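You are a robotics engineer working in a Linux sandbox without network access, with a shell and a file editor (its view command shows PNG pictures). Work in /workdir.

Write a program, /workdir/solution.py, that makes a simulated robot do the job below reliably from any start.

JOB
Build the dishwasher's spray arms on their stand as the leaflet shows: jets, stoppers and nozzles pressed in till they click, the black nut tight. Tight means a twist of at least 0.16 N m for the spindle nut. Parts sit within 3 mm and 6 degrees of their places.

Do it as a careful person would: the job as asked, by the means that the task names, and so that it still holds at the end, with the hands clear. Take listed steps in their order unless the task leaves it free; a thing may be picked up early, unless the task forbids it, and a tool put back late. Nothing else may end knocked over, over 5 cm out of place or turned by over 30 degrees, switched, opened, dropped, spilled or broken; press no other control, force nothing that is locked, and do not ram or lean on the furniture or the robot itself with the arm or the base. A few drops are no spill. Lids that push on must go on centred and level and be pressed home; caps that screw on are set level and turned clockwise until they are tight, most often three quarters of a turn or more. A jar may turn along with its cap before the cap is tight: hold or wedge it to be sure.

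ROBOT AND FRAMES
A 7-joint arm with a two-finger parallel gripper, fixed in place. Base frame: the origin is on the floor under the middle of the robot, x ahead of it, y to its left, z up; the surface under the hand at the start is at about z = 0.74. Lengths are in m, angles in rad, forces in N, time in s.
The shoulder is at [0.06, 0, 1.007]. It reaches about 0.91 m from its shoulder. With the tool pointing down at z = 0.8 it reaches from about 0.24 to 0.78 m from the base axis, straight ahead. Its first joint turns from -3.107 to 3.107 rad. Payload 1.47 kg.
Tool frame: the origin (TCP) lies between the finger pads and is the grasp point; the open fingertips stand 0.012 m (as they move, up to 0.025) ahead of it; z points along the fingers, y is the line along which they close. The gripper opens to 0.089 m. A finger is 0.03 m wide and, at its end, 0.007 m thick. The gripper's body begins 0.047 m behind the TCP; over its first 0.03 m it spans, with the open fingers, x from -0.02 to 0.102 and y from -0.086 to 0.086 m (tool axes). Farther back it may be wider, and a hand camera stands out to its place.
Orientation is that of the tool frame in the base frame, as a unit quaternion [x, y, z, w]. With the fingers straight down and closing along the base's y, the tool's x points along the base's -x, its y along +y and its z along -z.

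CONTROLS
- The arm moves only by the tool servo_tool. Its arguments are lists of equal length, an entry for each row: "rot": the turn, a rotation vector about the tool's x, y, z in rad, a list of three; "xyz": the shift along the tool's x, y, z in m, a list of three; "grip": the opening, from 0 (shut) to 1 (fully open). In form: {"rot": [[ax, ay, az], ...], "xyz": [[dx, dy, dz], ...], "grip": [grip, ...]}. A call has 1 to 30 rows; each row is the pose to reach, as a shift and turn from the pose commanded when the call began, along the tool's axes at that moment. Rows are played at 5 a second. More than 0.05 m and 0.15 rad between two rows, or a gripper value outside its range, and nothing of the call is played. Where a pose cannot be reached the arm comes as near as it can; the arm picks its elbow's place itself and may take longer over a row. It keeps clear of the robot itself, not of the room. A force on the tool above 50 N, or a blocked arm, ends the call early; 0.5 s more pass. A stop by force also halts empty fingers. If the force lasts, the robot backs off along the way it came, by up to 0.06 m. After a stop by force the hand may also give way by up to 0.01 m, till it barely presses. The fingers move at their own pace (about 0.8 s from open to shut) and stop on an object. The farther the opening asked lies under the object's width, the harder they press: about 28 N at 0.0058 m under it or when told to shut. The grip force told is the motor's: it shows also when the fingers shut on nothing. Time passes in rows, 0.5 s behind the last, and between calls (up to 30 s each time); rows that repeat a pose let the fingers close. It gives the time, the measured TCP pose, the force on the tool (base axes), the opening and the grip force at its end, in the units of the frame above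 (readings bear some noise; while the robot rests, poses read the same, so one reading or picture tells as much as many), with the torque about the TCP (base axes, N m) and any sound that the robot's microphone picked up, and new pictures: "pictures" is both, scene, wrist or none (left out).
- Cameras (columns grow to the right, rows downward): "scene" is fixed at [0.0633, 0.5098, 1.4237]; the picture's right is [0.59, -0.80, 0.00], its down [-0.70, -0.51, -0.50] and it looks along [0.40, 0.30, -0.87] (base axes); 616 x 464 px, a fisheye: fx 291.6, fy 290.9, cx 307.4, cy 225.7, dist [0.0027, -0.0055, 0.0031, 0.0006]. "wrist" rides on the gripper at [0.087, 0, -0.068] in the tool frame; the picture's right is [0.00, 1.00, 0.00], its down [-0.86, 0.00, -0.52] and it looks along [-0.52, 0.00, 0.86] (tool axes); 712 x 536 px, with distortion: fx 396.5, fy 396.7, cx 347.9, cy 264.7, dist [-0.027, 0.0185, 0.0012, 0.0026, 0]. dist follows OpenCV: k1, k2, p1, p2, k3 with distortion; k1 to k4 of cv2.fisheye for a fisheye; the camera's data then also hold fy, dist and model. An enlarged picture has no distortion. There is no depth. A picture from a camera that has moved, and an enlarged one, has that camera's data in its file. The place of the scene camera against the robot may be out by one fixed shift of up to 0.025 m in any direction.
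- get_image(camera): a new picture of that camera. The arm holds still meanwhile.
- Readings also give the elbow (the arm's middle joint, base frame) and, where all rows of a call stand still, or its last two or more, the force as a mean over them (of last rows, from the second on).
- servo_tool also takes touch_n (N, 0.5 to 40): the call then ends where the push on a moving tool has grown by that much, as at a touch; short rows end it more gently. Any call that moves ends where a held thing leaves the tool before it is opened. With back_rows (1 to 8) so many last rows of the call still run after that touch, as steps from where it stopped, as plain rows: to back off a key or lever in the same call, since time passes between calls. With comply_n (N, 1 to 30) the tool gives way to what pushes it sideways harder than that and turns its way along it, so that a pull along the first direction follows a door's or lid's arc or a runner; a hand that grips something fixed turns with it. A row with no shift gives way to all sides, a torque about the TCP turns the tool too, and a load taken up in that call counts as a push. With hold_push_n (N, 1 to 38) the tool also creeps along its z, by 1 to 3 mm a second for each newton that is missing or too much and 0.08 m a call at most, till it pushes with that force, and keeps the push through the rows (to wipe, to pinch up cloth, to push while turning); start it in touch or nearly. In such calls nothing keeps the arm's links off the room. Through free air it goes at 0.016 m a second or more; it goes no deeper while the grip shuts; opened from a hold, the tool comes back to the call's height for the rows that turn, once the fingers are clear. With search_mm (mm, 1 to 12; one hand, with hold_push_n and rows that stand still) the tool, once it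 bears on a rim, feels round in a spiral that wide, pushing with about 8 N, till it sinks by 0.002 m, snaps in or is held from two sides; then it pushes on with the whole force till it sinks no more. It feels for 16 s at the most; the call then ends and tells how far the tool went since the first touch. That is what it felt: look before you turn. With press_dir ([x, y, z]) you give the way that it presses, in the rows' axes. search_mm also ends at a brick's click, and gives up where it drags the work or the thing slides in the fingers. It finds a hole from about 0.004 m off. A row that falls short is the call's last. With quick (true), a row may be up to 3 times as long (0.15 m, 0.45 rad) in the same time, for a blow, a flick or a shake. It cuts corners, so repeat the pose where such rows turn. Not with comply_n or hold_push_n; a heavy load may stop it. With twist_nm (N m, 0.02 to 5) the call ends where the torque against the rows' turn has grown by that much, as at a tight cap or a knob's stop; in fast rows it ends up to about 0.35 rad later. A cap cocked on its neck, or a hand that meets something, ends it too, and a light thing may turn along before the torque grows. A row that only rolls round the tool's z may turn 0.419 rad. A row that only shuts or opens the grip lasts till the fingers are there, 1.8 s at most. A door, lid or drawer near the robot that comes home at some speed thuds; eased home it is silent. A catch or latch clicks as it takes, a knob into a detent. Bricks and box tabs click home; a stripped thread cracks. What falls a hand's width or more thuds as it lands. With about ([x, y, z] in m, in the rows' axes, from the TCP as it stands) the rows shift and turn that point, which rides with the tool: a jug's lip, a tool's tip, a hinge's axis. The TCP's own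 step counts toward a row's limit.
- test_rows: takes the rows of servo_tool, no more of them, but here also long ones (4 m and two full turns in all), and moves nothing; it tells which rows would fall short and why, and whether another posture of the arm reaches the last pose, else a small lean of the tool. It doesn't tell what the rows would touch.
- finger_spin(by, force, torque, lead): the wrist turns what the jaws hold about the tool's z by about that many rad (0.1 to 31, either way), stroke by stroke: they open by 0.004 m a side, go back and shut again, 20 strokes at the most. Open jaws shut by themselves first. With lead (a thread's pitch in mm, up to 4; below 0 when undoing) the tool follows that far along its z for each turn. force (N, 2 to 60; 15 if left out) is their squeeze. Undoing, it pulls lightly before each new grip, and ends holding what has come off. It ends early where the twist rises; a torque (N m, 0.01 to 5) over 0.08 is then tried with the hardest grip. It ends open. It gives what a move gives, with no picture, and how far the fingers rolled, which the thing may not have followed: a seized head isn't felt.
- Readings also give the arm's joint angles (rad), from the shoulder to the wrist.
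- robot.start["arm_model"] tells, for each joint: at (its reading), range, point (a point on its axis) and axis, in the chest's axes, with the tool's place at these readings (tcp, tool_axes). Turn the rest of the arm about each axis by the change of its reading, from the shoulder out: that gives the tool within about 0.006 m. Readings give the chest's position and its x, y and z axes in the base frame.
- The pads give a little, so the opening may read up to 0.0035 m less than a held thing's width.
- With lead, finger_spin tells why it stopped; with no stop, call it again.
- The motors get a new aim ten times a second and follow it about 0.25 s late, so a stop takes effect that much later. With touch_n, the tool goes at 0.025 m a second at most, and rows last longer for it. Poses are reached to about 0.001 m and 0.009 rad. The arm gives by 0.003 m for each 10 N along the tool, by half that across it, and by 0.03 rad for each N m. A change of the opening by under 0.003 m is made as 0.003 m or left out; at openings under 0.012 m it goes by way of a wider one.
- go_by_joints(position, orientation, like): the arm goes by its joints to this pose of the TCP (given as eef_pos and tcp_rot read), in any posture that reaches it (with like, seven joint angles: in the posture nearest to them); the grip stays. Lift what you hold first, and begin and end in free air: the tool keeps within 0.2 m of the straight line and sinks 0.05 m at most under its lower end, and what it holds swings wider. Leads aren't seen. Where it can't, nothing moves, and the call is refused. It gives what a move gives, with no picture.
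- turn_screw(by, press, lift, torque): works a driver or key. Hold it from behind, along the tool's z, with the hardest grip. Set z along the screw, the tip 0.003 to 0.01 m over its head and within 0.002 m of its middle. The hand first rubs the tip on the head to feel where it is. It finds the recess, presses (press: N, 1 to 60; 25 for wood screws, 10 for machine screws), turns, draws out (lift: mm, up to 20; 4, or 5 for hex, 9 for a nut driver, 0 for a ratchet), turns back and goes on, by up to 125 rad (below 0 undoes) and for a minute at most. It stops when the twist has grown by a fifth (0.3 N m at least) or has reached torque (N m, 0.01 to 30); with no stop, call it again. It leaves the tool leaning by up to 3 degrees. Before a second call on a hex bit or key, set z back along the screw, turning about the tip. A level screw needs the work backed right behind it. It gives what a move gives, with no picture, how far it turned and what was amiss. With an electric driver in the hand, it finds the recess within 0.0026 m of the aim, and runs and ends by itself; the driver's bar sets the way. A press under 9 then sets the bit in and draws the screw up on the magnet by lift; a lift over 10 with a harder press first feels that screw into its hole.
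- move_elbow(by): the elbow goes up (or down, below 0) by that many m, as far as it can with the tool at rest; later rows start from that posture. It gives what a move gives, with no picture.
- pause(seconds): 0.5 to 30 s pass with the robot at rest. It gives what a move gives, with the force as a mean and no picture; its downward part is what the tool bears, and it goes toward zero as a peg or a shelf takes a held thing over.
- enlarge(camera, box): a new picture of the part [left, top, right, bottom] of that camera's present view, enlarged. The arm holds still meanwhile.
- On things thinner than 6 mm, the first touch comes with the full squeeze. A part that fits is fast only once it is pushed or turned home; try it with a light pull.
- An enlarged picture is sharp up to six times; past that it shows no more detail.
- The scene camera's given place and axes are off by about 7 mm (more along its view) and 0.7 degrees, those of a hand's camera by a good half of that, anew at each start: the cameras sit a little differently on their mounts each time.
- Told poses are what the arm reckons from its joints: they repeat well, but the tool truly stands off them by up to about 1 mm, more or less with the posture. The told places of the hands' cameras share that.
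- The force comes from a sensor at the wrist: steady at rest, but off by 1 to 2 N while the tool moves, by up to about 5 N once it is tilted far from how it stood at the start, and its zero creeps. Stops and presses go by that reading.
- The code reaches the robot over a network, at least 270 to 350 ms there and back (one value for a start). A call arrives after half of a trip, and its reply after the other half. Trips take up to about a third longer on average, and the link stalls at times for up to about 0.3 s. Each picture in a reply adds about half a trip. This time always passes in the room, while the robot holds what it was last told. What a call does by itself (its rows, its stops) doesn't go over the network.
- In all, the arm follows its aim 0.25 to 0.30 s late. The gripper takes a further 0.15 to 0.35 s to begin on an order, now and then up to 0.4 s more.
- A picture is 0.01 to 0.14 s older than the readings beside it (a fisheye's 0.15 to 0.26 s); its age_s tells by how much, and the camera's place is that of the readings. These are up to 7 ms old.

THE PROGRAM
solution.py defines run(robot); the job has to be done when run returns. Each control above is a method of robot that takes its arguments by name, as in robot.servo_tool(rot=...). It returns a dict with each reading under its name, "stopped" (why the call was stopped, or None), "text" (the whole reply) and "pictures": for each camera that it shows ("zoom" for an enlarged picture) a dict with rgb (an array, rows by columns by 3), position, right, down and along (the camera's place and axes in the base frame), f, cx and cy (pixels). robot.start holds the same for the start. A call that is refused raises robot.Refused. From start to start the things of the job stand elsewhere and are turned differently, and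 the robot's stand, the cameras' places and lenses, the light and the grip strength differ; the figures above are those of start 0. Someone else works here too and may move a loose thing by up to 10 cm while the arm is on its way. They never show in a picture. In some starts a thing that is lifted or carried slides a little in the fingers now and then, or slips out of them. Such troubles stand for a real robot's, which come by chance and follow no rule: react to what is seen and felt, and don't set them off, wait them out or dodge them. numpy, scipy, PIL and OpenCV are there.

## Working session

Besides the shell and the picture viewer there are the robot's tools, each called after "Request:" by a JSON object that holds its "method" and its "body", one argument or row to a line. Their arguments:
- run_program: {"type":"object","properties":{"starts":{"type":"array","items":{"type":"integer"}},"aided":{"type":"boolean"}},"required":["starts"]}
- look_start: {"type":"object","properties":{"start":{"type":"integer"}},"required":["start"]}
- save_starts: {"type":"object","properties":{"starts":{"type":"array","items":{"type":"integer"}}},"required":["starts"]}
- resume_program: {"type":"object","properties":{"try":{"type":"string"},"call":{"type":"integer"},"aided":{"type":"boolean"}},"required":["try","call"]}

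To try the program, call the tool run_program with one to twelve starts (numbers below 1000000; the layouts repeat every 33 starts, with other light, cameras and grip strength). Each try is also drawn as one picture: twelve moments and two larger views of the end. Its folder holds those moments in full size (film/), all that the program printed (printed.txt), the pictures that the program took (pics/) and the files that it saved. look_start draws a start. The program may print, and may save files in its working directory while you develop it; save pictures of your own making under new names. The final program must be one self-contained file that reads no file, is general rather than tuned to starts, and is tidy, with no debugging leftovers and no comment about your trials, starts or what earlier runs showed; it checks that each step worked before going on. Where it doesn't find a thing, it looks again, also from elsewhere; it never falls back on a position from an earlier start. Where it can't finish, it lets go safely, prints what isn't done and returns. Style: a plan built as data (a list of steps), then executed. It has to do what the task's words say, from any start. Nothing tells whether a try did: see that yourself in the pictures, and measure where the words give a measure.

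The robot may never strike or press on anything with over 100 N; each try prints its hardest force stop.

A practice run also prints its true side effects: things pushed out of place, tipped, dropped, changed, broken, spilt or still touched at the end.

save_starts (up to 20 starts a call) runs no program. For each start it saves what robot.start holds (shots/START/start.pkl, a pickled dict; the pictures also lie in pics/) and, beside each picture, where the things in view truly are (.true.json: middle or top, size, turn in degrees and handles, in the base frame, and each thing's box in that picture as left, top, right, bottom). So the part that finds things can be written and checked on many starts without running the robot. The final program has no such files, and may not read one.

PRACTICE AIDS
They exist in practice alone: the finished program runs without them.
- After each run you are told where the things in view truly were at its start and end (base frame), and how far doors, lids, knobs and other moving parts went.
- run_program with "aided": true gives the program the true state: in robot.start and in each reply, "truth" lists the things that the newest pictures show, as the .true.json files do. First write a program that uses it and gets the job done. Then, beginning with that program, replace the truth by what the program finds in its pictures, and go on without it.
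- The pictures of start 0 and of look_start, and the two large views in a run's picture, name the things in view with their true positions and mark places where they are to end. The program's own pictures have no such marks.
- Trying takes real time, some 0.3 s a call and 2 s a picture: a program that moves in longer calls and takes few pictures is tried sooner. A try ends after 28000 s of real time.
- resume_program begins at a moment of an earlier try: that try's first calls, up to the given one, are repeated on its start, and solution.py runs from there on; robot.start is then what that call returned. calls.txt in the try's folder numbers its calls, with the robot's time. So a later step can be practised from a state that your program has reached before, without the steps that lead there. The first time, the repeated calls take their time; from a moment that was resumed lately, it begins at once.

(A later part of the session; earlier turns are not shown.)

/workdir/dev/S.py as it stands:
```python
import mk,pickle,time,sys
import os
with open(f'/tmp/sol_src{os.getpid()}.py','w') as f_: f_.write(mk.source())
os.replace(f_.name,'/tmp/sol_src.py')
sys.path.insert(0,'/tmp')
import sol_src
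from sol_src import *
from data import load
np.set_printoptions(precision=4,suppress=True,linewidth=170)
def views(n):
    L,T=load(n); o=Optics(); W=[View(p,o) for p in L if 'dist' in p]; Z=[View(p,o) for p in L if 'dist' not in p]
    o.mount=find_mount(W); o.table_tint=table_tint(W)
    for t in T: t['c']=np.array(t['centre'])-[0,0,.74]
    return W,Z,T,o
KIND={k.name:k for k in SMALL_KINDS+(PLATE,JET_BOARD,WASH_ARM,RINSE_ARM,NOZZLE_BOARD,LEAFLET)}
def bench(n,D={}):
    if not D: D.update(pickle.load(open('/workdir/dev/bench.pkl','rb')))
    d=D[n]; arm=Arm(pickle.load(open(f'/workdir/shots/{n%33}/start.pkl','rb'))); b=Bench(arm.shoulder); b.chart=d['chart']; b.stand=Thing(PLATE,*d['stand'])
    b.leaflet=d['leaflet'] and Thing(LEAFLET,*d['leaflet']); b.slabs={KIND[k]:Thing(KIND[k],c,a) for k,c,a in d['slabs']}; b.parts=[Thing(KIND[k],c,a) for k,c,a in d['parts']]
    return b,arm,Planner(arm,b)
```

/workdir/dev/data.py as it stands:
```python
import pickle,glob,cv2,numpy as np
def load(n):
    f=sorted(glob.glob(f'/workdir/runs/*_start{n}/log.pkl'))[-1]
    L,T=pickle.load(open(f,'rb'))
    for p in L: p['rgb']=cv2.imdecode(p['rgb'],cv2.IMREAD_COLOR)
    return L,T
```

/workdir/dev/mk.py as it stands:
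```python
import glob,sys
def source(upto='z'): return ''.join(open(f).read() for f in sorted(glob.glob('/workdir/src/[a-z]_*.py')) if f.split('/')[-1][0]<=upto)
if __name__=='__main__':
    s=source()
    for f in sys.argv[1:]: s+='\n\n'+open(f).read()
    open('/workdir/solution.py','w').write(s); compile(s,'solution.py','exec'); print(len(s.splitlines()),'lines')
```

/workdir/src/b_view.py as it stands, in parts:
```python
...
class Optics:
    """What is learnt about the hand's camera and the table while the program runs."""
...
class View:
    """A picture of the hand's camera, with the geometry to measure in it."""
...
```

```bash
cd /workdir/dev; cat > rv.py <<'E'
from S import *
import glob
def run_views(tag):
    d=glob.glob(f'/workdir/runs/{tag}*')[0]
    V,mount,tint_=pickle.load(open(d+'/views.pkl','rb')); o=Optics(mount,tint_); out={}
    for n,p,op in V:
        p['rgb']=np.ascontiguousarray(cv2.imdecode(p['rgb'],1)[...,::-1]); out[n]=View(p,o,op)
    return out
def sheet(ims,f='/tmp/m.png',w=440,cols=3):
    ims=[cv2.resize(np.ascontiguousarray(i[...,::-1]),(w,w*3//4),interpolation=cv2.INTER_AREA) for i in ims]
    while len(ims)%cols: ims.append(0*ims[0])
    cv2.imwrite(f,np.vstack([np.hstack(ims[i:i+cols]) for i in range(0,len(ims),cols)]))
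if __name__=='__main__':
    V=run_views(sys.argv[1]); ns=[min(V,key=lambda k:abs(k-int(a))) for a in sys.argv[2:]]; print(ns)
    sheet([V[n].rgb for n in ns],w=440 if len(ns)>2 else 660,cols=min(3,len(ns)))
E
python3 rv.py 030 78 487 520 100 103 101 668 671 700
```

```text
[78, 487, 520, 100, 103, 101, 668, 671, 700]
```

View /tmp/m.png

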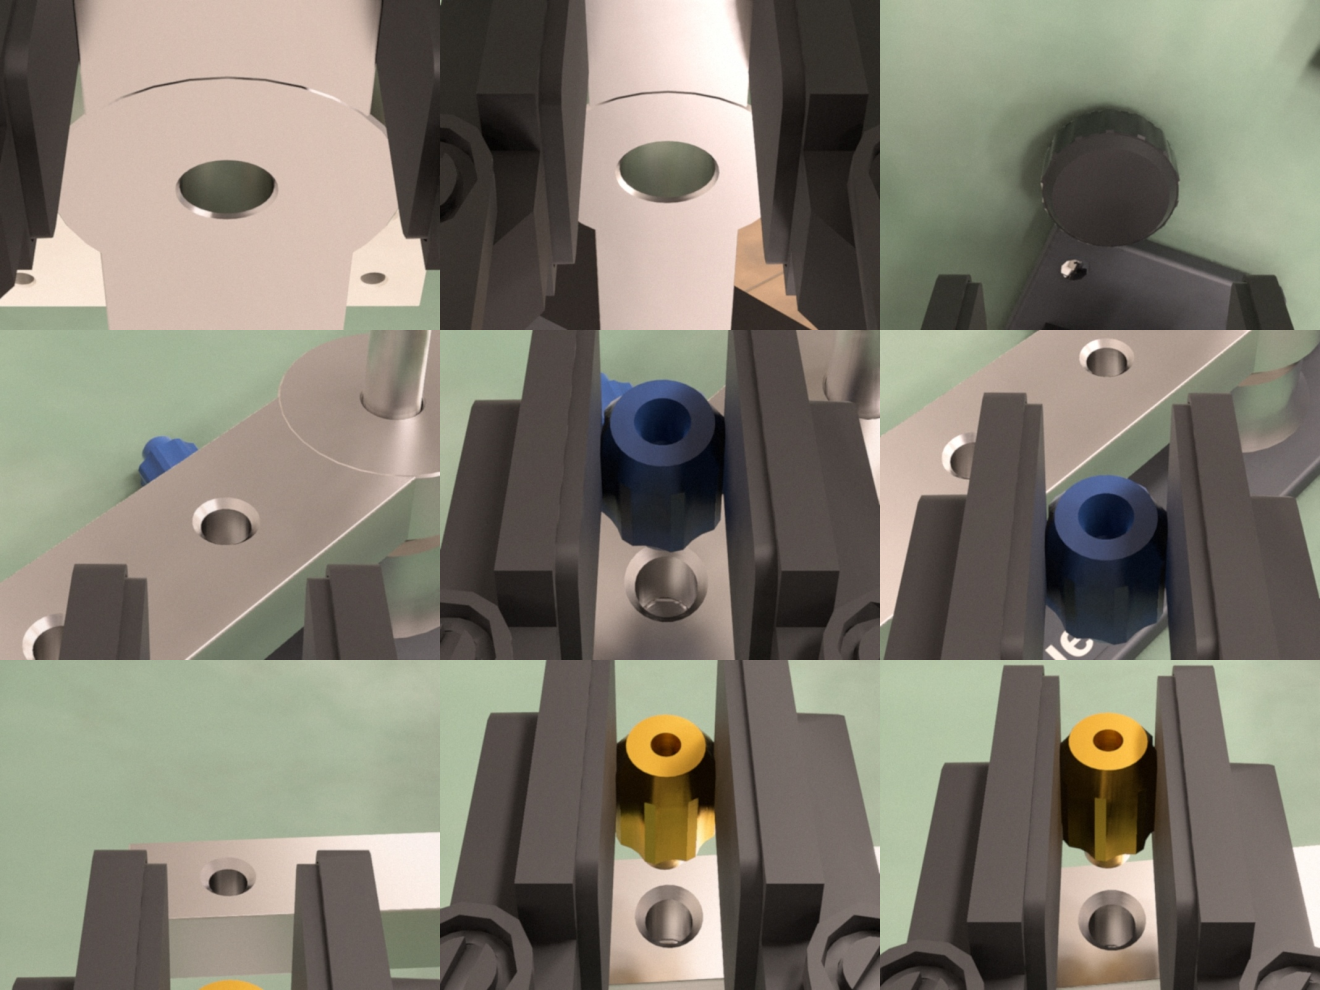

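```bash
cd /workdir/src; wc -l *.py; cat a_base.py b_view.py
```

```text
  158 a_base.py
  330 b_view.py
  243 c_find.py
  235 d_bench.py
  182 e_arm.py
  235 f_grips.py
  140 g_hand.py
  417 h_job.py
 1940 total
"""Builds the dishwasher's spray arms on their stand, in the order of the leaflet.

The job is a list of steps (see `make_plan`).  Each step finds its part with the hand's camera,
fits it and checks the result; a step that goes wrong is tried again from a fresh look.
Lengths are in metres.  Places are in the base frame, but with heights counted from the table.
"""
from dataclasses import dataclass, field, replace
from functools import lru_cache
from itertools import islice, product

import cv2
import numpy as np
from scipy.ndimage import map_coordinates
from scipy.optimize import least_squares, minimize
from scipy.spatial.transform import Rotation

# ---------------------------------------------------------------------------------------------
# The parts and their places
# ---------------------------------------------------------------------------------------------


@dataclass(frozen=True)
class Round:
    """A turned part.  Pegs have a stem under the head; the others go over the spindle."""
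    name: str
    colour: str
    radius: float
    length: float
    face: float                 # radius of the top face
    stem: float = 0.0           # radius of the stem
    stem_length: float = 0.0
    bore: float = 0.0
    grip_lean: float = 0.0      # how far the fingers lean off square to the part's axis


@dataclass(frozen=True)
class Slab:
    """A flat thing with a rectangular outline."""
    name: str
    length: float
    width: float
    height: float
    hub: float = 0.0
    mouth: float = 0.0          # radius of the holes' chamfers
    holes: tuple = ()           # distances from the middle
    face: float = 0.007         # radius of the bore's rim


JET = Round("jet", "blue", 0.0085, 0.024, 0.0062, 0.0045, 0.008, grip_lean=0.14)
STOPPER = replace(JET, name="stopper", colour="red")
NOZZLE = Round("nozzle", "brass", 0.007, 0.023, 0.005, 0.0035, 0.009, grip_lean=0.055)
RING = Round("bearing ring", "white", 0.016, 0.009, 0.0155, bore=0.0065)
SPACER = Round("spacer", "orange", 0.013, 0.026, 0.013, bore=0.0065)
NUT = Round("spindle nut", "black", 0.0165, 0.019, 0.0141)
SMALL_KINDS = (JET, STOPPER, NOZZLE, SPACER, RING, NUT)

PLATE = Slab("stand", 0.38, 0.07, 0.008)
WASH_ARM = Slab("wash arm", 0.37, 0.036, 0.018, 0.024, 0.00655, (0.05, 0.09, 0.13, 0.17))
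RINSE_ARM = Slab("rinse arm", 0.28, 0.02, 0.016, 0.017, 0.00505, (0.062, 0.122))
JET_BOARD = Slab("jet board", 0.194, 0.094, 0.014)
NOZZLE_BOARD = Slab("nozzle board", 0.094, 0.094, 0.014)
LEAFLET = Slab("leaflet", 0.42, 0.08, 0.27)

TABLE_HEIGHT = 0.74
BOSS_RADIUS, BOSS_TOP = 0.021, 0.030
SPINDLE_TOP = 0.122
WASH_SEAT, SPACER_SEAT, RINSE_SEAT, RING_SEAT, NUT_SEAT = 0.039, 0.057, 0.083, 0.099, 0.108
NUT_TORQUE = 0.16

FULL_OPENING = 0.089
PAD_HALF_WIDTH, PAD_CORNER = 0.015, 0.005

UP = np.array([0.0, 0.0, 1.0])


@dataclass(eq=False)
class Thing:
    """A part with its middle and its axis (a peg's points from the stem to the head)."""
    kind: object
    centre: np.ndarray
    axis: np.ndarray
    seen_from: float = 1.0

    @property
    def lying(self):
        return abs(self.axis[2]) < 0.7

    @property
    def across(self):
        return unit(np.cross(UP, self.axis))


class Mishap(Exception):
    """Something didn't go as meant; the step may be tried again."""


def thickness(kind):
    """A part's size along its bore or stem."""
    return kind.height if isinstance(kind, Slab) else kind.length


def fingertip(opening):
    """How far the fingertips stand ahead of the TCP."""
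    return np.interp(opening, [0, 0.014, 0.026, 0.036, 0.05, 0.089],
                     [0.0248, 0.0256, 0.0256, 0.0251, 0.0235, 0.0129])


def unit(v):
    return np.asarray(v, float) / np.linalg.norm(v)


def turn(rotvec):
    return cv2.Rodrigues(np.asarray(rotvec, float))[0]


def rotvec(matrix):
    return Rotation.from_matrix(matrix).as_rotvec()


def level(angle):
    return np.array([np.cos(angle), np.sin(angle), 0.0])


def bearing(v):
    return np.arctan2(v[1], v[0])


def wrap(angle):
    return (angle + np.pi) % (2 * np.pi) - np.pi


def apart(a, b):
    """The level distance between two places."""
    return np.hypot(a[0] - b[0], a[1] - b[1])


def at_height(place, height):
    return np.array([place[0], place[1], height])


def tool_axes(heading, lean=0.0, roll=0.0):
    """Fingers down with the camera toward `heading`, swung that way by `lean` and aside by `roll`."""
    return turn(heading * UP) @ turn([roll, 0, 0]) @ turn([0, -lean, 0]) @ np.diag([1.0, -1.0, -1.0])


def circle(axis, count=24):
    """Unit vectors all round an axis."""
    u = unit(np.cross(axis, np.eye(3)[np.argmin(np.abs(axis))]))
    angles = np.arange(count)[:, None] * 2 * np.pi / count
    return np.cos(angles) * u + np.sin(angles) * np.cross(axis, u)


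def grid(*axes):
    return np.stack(np.meshgrid(*axes, indexing="ij"), -1).reshape(-1, len(axes))


def span(low, high, step):
    return np.linspace(low, high, int(np.ceil((high - low) / step - 1e-9)) + 1)


# ---------------------------------------------------------------------------------------------
# Pictures
# ---------------------------------------------------------------------------------------------

CAMERA_PLACE = np.array([0.087, 0.0, -0.068])
CAMERA_AXES = np.array([[0, 1, 0], [-0.8565, 0, -0.5162], [-0.5162, 0, 0.8565]]).T
CAMERA_DOWN = 0.54              # the lean at which the camera looks straight down
NEUTRAL = np.array([0.16, 0.11])
HUES = {"blue": (95, 160, 0.58), "red": (-22, 20, 0.85), "orange": (-60, -22, 0.72),
        "brass": (-105, -60, 0.8)}


@dataclass
class Optics:
    """What is learnt about the hand's camera and the table while the program runs."""
    mount: np.ndarray = field(default_factory=lambda: np.zeros(6))
    table_tint: np.ndarray = field(default_factory=lambda: np.zeros(3))
    table_height: float = TABLE_HEIGHT


class View:
    """A picture of the hand's camera, with the geometry to measure in it."""

    def __init__(self, picture, optics, opening=FULL_OPENING):
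        self.picture, self.optics, self.opening, self.rgb = picture, optics, opening, picture["rgb"]
        self.focal = np.array([picture["f"], picture.get("fy", picture["f"])])
        self.middle = np.array([picture["cx"], picture["cy"]])
        self.dist = np.array(picture.get("dist", np.zeros(5)), float)
        u, _, v = np.linalg.svd(np.array([picture[k] for k in ("right", "down", "along")]).T)
        self.told_axes = u @ v
        self.told_place = np.array(picture["position"], float)

    @property
    def place(self):
        shift = self.told_axes @ self.optics.mount[:3]
        return self.told_place + shift - self.optics.table_height * UP

    @property
    def axes(self):
        return self.told_axes @ turn(self.optics.mount[3:])

    def project(self, points):
        v = (np.asarray(points) - self.place) @ self.axes
        depth = np.maximum(v[..., 2], 1e-3)
        x, y = np.clip(v[..., 0] / depth, -2, 2), np.clip(v[..., 1] / depth, -2, 2)
        k1, k2, p1, p2, k3 = self.dist
        r = x * x + y * y
        gain = 1 + r * (k1 + r * (k2 + r * k3))
        return self.middle + self.focal * np.stack(
            [x * gain + 2 * p1 * x * y + p2 * (r + 2 * x * x),
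             y * gain + 2 * p2 * x * y + p1 * (r + 2 * y * y)], -1)

    def cast(self, points, height):
        """Where the rays through these points meet a level plane."""
        place = self.place
        rays = np.asarray(points) - place
        return place + rays * ((height - place[2]) / rays[..., 2:])

    def pixel_size(self, point):
        return np.linalg.norm(point - self.place) / self.focal[0]

    @property
    def tool(self):
        """The TCP and the tool's axes as the picture was taken."""
        axes = self.told_axes @ CAMERA_AXES.T
        return self.told_place - axes @ CAMERA_PLACE - self.optics.table_height * UP, axes

    def fingers(self):
        """The two fingers, as convex shapes."""
        tcp, axes = self.tool
        across = self.opening / 2 + np.array([-0.005, 0.02])
        return [tcp + grid([-0.021, 0.021], side * across, [-0.05, fingertip(self.opening) + 0.002]) @ axes.T
                for side in (-1, 1)]

    def clear_of(self, shapes):
        """The pixels that none of these convex shapes, nor a finger, covers."""
        mask = np.ones(self.rgb.shape[:2], np.uint8)
        for points in self.fingers() + list(shapes):
            ahead = points[(points - self.place) @ self.axes[:, 2] > 0.01]
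            if len(ahead):
                cv2.fillConvexPoly(mask, cv2.convexHull(self.project(ahead).astype(np.int32)), 0)
        return mask


def tint(rgb):
    """Red and blue against green, and the brightness, as logarithms."""
    log = np.log(rgb.astype(np.float32) + 8)
    return np.stack([log[..., 0] - log[..., 1], log[..., 2] - log[..., 1], log[..., 1]], -1)


def table_tint(views):
    """The commonest greenish colour in the pictures."""
    pixels = np.concatenate([tint(cv2.blur(v.rgb, (5, 5))[::5, ::5]).reshape(-1, 3) for v in views])
    pixels = pixels[pixels[:, 2] > 4]
    bins = span(-0.45, 0.05, 0.0125)
    counts = cv2.GaussianBlur(np.histogram2d(pixels[:, 0], pixels[:, 1], (bins, bins))[0], (0, 0), 1)
    i, j = np.unravel_index(np.argmax(counts * np.clip(-bins[1:, None], 0, 0.12)), counts.shape)
    near = np.linalg.norm(pixels[:, :2] - [bins[i], bins[j]], axis=1) < 0.05
    return np.median(pixels[near], axis=0) if near.any() else np.zeros(3)


class Patch:
    """A square of a level plane, to be laid over pictures."""

    def __init__(self, centre, half, cell):
        self.centre, self.cell, self.half = np.array(centre, float), cell, int(half / cell)
        steps = np.arange(-self.half, self.half + 1) * cell
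        x, y = np.meshgrid(steps, steps)
        self.points = self.centre + np.stack([x, y, 0 * x], -1)

    def cells(self, points):
        return (np.asarray(points)[..., :2] - self.centre[:2]) / self.cell + self.half

    def blank(self):
        return np.zeros(self.points.shape[:2], np.uint8)

    def fill(self, image, points, value=255):
        hull = cv2.convexHull(np.round(16 * self.cells(points)).astype(np.int32))
        return cv2.fillConvexPoly(image, hull, value, cv2.LINE_8, 4)

    def read(self, image, points):
        return map_coordinates(image, self.cells(points).T[::-1], order=1)


class Overlay(Patch):
    """A patch as one view shows it, with its colours told against the table's."""

    def __init__(self, view, centre, half, cell):
        super().__init__(centre, half, cell)
        self.view, self.pixels = view, view.project(self.points).astype(np.float32)
        blur = max(0.8, 0.5 * cell / view.pixel_size(at_height(view.place, 0)))
        rgb = cv2.remap(cv2.GaussianBlur(view.rgb, (0, 0), blur), self.pixels, None, cv2.INTER_LINEAR)
        self.tints = tint(rgb) - view.optics.table_tint.astype(np.float32)

    def shown(self, hidden=()):
        return cv2.remap(self.view.clear_of(hidden), self.pixels, None, cv2.INTER_NEAREST) > 0


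def ramp(x, low, high):
    return np.clip((x - low) / (high - low), 0, 1).astype(np.float32)


def not_table(tints):
    greyer = ramp(tints[..., :2] @ NEUTRAL / (NEUTRAL @ NEUTRAL), 0.48, 0.72)
    return np.maximum.reduce([greyer, ramp(np.abs(tints[..., 1]), 0.12, 0.25), ramp(tints[..., 2], 0.34, 0.42)])


def likeness(tints, colour):
    """How far each cell has the named colour, from 0 to 1."""
    a, b = tints[..., 0] - NEUTRAL[0], tints[..., 1] - NEUTRAL[1]
    strength = np.hypot(a, b)
    if colour in HUES:
        low, high, full = HUES[colour]
        hue = np.degrees(np.arctan2(b, a))
        return ramp(strength, 0.3 * full, 0.55 * full) * (hue > low) * (hue < high)
    light = ramp(tints[..., 2], -0.15, -0.02)
    return not_table(tints) * ramp(strength, 0.16, 0.11) * (light if colour == "white" else 1 - light)


def sample(image, pixels):
    flat = pixels.reshape(-1, 1, 2).astype(np.float32)
    rows = np.resize(flat, (-(-len(flat) // 1024), 1024, 2))
    values = cv2.remap(image, rows, None, cv2.INTER_LINEAR, borderMode=cv2.BORDER_REPLICATE)
    return values.reshape(-1, *image.shape[2:])[:len(flat)].reshape(*pixels.shape[:-1], -1)


def outline_pixels(view, points, tangents):
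    """Where the points of an outline show, and the outline's normals there."""
    pixels = view.project(points)
    along = view.project(points + 1e-4 * tangents) - pixels
    normals = along[..., ::-1] * [1, -1]
    return pixels, normals / np.linalg.norm(normals, axis=-1, keepdims=True)


def nearest_edges(image, pixels, normals, reach):
    """The strongest edge across each point of an outline, and how sure it is."""
    steps = np.linspace(-reach, reach, 41)
    profile = sample(image, pixels[:, None] + steps[:, None] * normals[:, None])
    slope = np.linalg.norm(np.gradient(profile, steps, axis=1), axis=2)
    peak = np.argmax(slope * np.exp(-0.5 * (steps / reach) ** 2), axis=1)
    top = slope[np.arange(len(peak)), peak]
    weight = np.clip(slope - 0.6 * top[:, None], 0, None) + 1e-9
    weight *= np.abs(steps - steps[peak, None]) < 2.5
    shift = weight @ steps / weight.sum(1)
    return pixels + shift[:, None] * normals, top / (top + 2.0) * (np.abs(steps[peak]) < reach)


def fit_outline(views, outline, spread, reaches, noise=0.6):
    """Fits outline(x) -> (points, tangents) to the pictures' edges; x is 0 give or take spread.

    Returns x and the share of the outline that lies on an edge.
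    """
    images = [cv2.GaussianBlur(v.rgb.astype(np.float32), (0, 0), 0.8) for v in views]
    spread = np.asarray(spread, float)
    x = np.zeros(len(spread))
    for reach in reaches:
        edges = []
        for view, image in zip(views, images):
            pixels, normals = outline_pixels(view, *outline(x))
            edges.append((normals, *nearest_edges(image, pixels, normals, reach)))

        def misfit(y):
            points = outline(y)[0]
            return np.concatenate([((view.project(points) - found) * normals).sum(1) / noise
                                   for view, (normals, found, _) in zip(views, edges)])

        sure = np.concatenate([e[2] for e in edges])
        soft = max(1.0, reach / noise / 6)
        for _ in range(3):
            weight = sure / np.sqrt(1 + (misfit(x) / soft) ** 2)
            x = least_squares(lambda y: np.r_[weight * misfit(y), y / spread], x,
                              x_scale=spread, max_nfev=4).x
    return x, np.mean((np.abs(misfit(x)) < 2) & (sure > 0.3))


class Edges:
    """The directions of a picture's edges, at the coarseness of `cell` about a point."""

    def __init__(self, view, point, cell):
        self.view, self.scale = view, min(1.0, view.pixel_size(point) / cell)
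        image = cv2.resize(view.rgb, None, fx=self.scale, fy=self.scale, interpolation=cv2.INTER_AREA)
        image = cv2.GaussianBlur(image.astype(np.float32), (0, 0), 1.0)
        gx, gy = cv2.Sobel(image, cv2.CV_32F, 1, 0), cv2.Sobel(image, cv2.CV_32F, 0, 1)
        xx, yy, xy = (gx * gx).sum(2), (gy * gy).sum(2), (gx * gy).sum(2)
        self.field = np.dstack([xx - yy, 2 * xy]) / (xx + yy + 30.0 ** 2)[..., None]

    def scores(self, outlines, tangents):
        """How well each of some like outlines runs along edges, from -1 to 1."""
        normals = outline_pixels(self.view, outlines.mean(0), tangents)[1]
        doubled = np.c_[normals[:, 0] ** 2 - normals[:, 1] ** 2, 2 * normals.prod(1)]
        pixels = (self.view.project(outlines) + 0.5) * self.scale - 0.5
        return (sample(self.field, pixels) * doubled).sum(2).mean(1)


def best_rim(view, centres, axes, radius, cell=0.0002):
    """Which of the given circles runs best along an edge: its score, centre and axis."""
    edges, best = Edges(view, centres.mean(0), cell), (-1.0, None, None)
    for axis in axes:
        spokes = circle(axis, 32)
        scores = edges.scores(centres[:, None] + radius * spokes, np.cross(axis, spokes))
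        if scores.max() > best[0]:
            best = (scores.max(), centres[np.argmax(scores)], axis)
    return best


def fit_rim(views, centre, axis, radius, shifts, tilts=()):
    """Fits a circle that may shift and tilt by about the given vectors."""
    shifts, tilts = np.reshape(shifts, (-1, 3)), np.reshape(tilts, (-1, 3))
    spokes = circle(axis, 72)
    tangents = np.cross(axis, spokes)

    def pose(x):
        return centre + x[:len(shifts)] @ shifts, turn(x[len(shifts):] @ tilts)

    def outline(x):
        middle, tilt = pose(x)
        return middle + radius * spokes @ tilt.T, tangents @ tilt.T

    reach = max(2.5, 0.0005 / views[-1].pixel_size(centre))
    x, share = fit_outline(views, outline, np.ones(len(shifts) + len(tilts)),
                           (reach, max(2.5, reach / 2), 2.5))
    middle, tilt = pose(x)
    return middle, tilt @ axis, share


def finger_outline():
    """Straight edges of the fully open fingers as the camera sees them, and their outward sides."""
    rows = []
    for s in (1, -1):
        rows += [((0.01569, s * 0.05243, z), (0, 0, 1), (0, s, 0)) for z in span(-0.0025, 0.0075, 0.0015)]
        rows += [((0.01569, s * y, 0.01031), (0, 1, 0), (0, 0, 1)) for y in span(0.0486, 0.0514, 0.0007)]
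        rows += [((x, s * 0.04517, 0.01118), (1, 0, 0), (0, -s, 0)) for x in span(-0.009, 0.009, 0.002)]
        rows += [((-0.01504, s * 0.04517, z), (0, 0, 1), (0, -s, 0)) for z in span(-0.012, 0.006, 0.0017)]
    return [np.array(column, float) for column in zip(*rows)]


def find_mount(views):
    """How the camera sits off its told place, from where the open fingers show in the pictures."""
    image = np.median([v.rgb[..., 1] for v in views], axis=0).astype(np.float32)
    optics = Optics(table_height=0.0)
    told = dict(zip(("right", "down", "along"), CAMERA_AXES.T), position=CAMERA_PLACE)
    view = View({**views[0].picture, **told}, optics)
    points, tangents, outward = finger_outline()
    spread = np.array([0.004, 0.004, 0.005, 0.006, 0.006, 0.006])

    def shown(mount):
        optics.mount = mount
        pixels, normals = outline_pixels(view, points, tangents)
        sides = np.sign(((view.project(points + 1e-3 * outward) - pixels) * normals).sum(1))
        return pixels, normals * sides[:, None]

    found, normals = shown(np.zeros(6))
    log = cv2.GaussianBlur(np.log(image + 5), (0, 0), 1.5)
    shifts = grid(np.arange(-40, 41), np.arange(-40, 41))[:, None]
    for pixels, out in zip(np.split(found, 2), np.split(normals, 2)):
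        contrast = sample(log, pixels + shifts + 2 * out) - sample(log, pixels + shifts - 2 * out)
        pixels += shifts[np.argmax(contrast.sum((1, 2)))]
    mount = least_squares(lambda m: np.r_[(shown(m)[0] - found).ravel(), m / spread],
                          np.zeros(6), x_scale=spread).x
    image = cv2.GaussianBlur(image, (0, 0), 0.7)
    for reach in (5, 3):
        pixels, normals = shown(mount)
        steps = span(-reach, reach, 0.25)
        slope = np.gradient(sample(image, pixels[:, None] + steps[:, None] * normals[:, None])[..., 0], axis=1)
        weight = np.clip(slope - 0.4 * slope.max(1, keepdims=True), 0, None) + 1e-9
        found = pixels + normals * (weight @ steps / weight.sum(1))[:, None]
        mount = least_squares(
            lambda m: np.r_[((shown(m)[0] - found) * normals).sum(1) / 0.15, m / spread],
            mount, x_scale=spread, loss="soft_l1").x
    return mount


def square_mount(optics, sightings):
    """Turns the camera's mount about the fingertips till some (view, place) agree.  Returns that place."""
    mount, places = optics.mount, np.array([place for _, place in sightings])
    pixels = [view.project(place) for view, place in sightings]
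    pivot = CAMERA_AXES.T @ ([0.0, 0.0, 0.008] - CAMERA_PLACE)

    def misfit(x):
        tilt = np.array([x[0], x[1], 0.0])
        optics.mount = mount + np.r_[np.cross(pivot, tilt), tilt]
        place = places.mean(0) + [x[2], x[3], 0.0]
        errors = [(view.project(place) - pixel) * view.pixel_size(place) for (view, _), pixel in zip(sightings, pixels)]
        return np.r_[np.ravel(errors) / 0.0003, x[:2] / 0.005]

    x = least_squares(misfit, np.zeros(4), x_scale=0.003).x
    misfit(x)
    return places.mean(0) + [x[2], x[3], 0.0]
```

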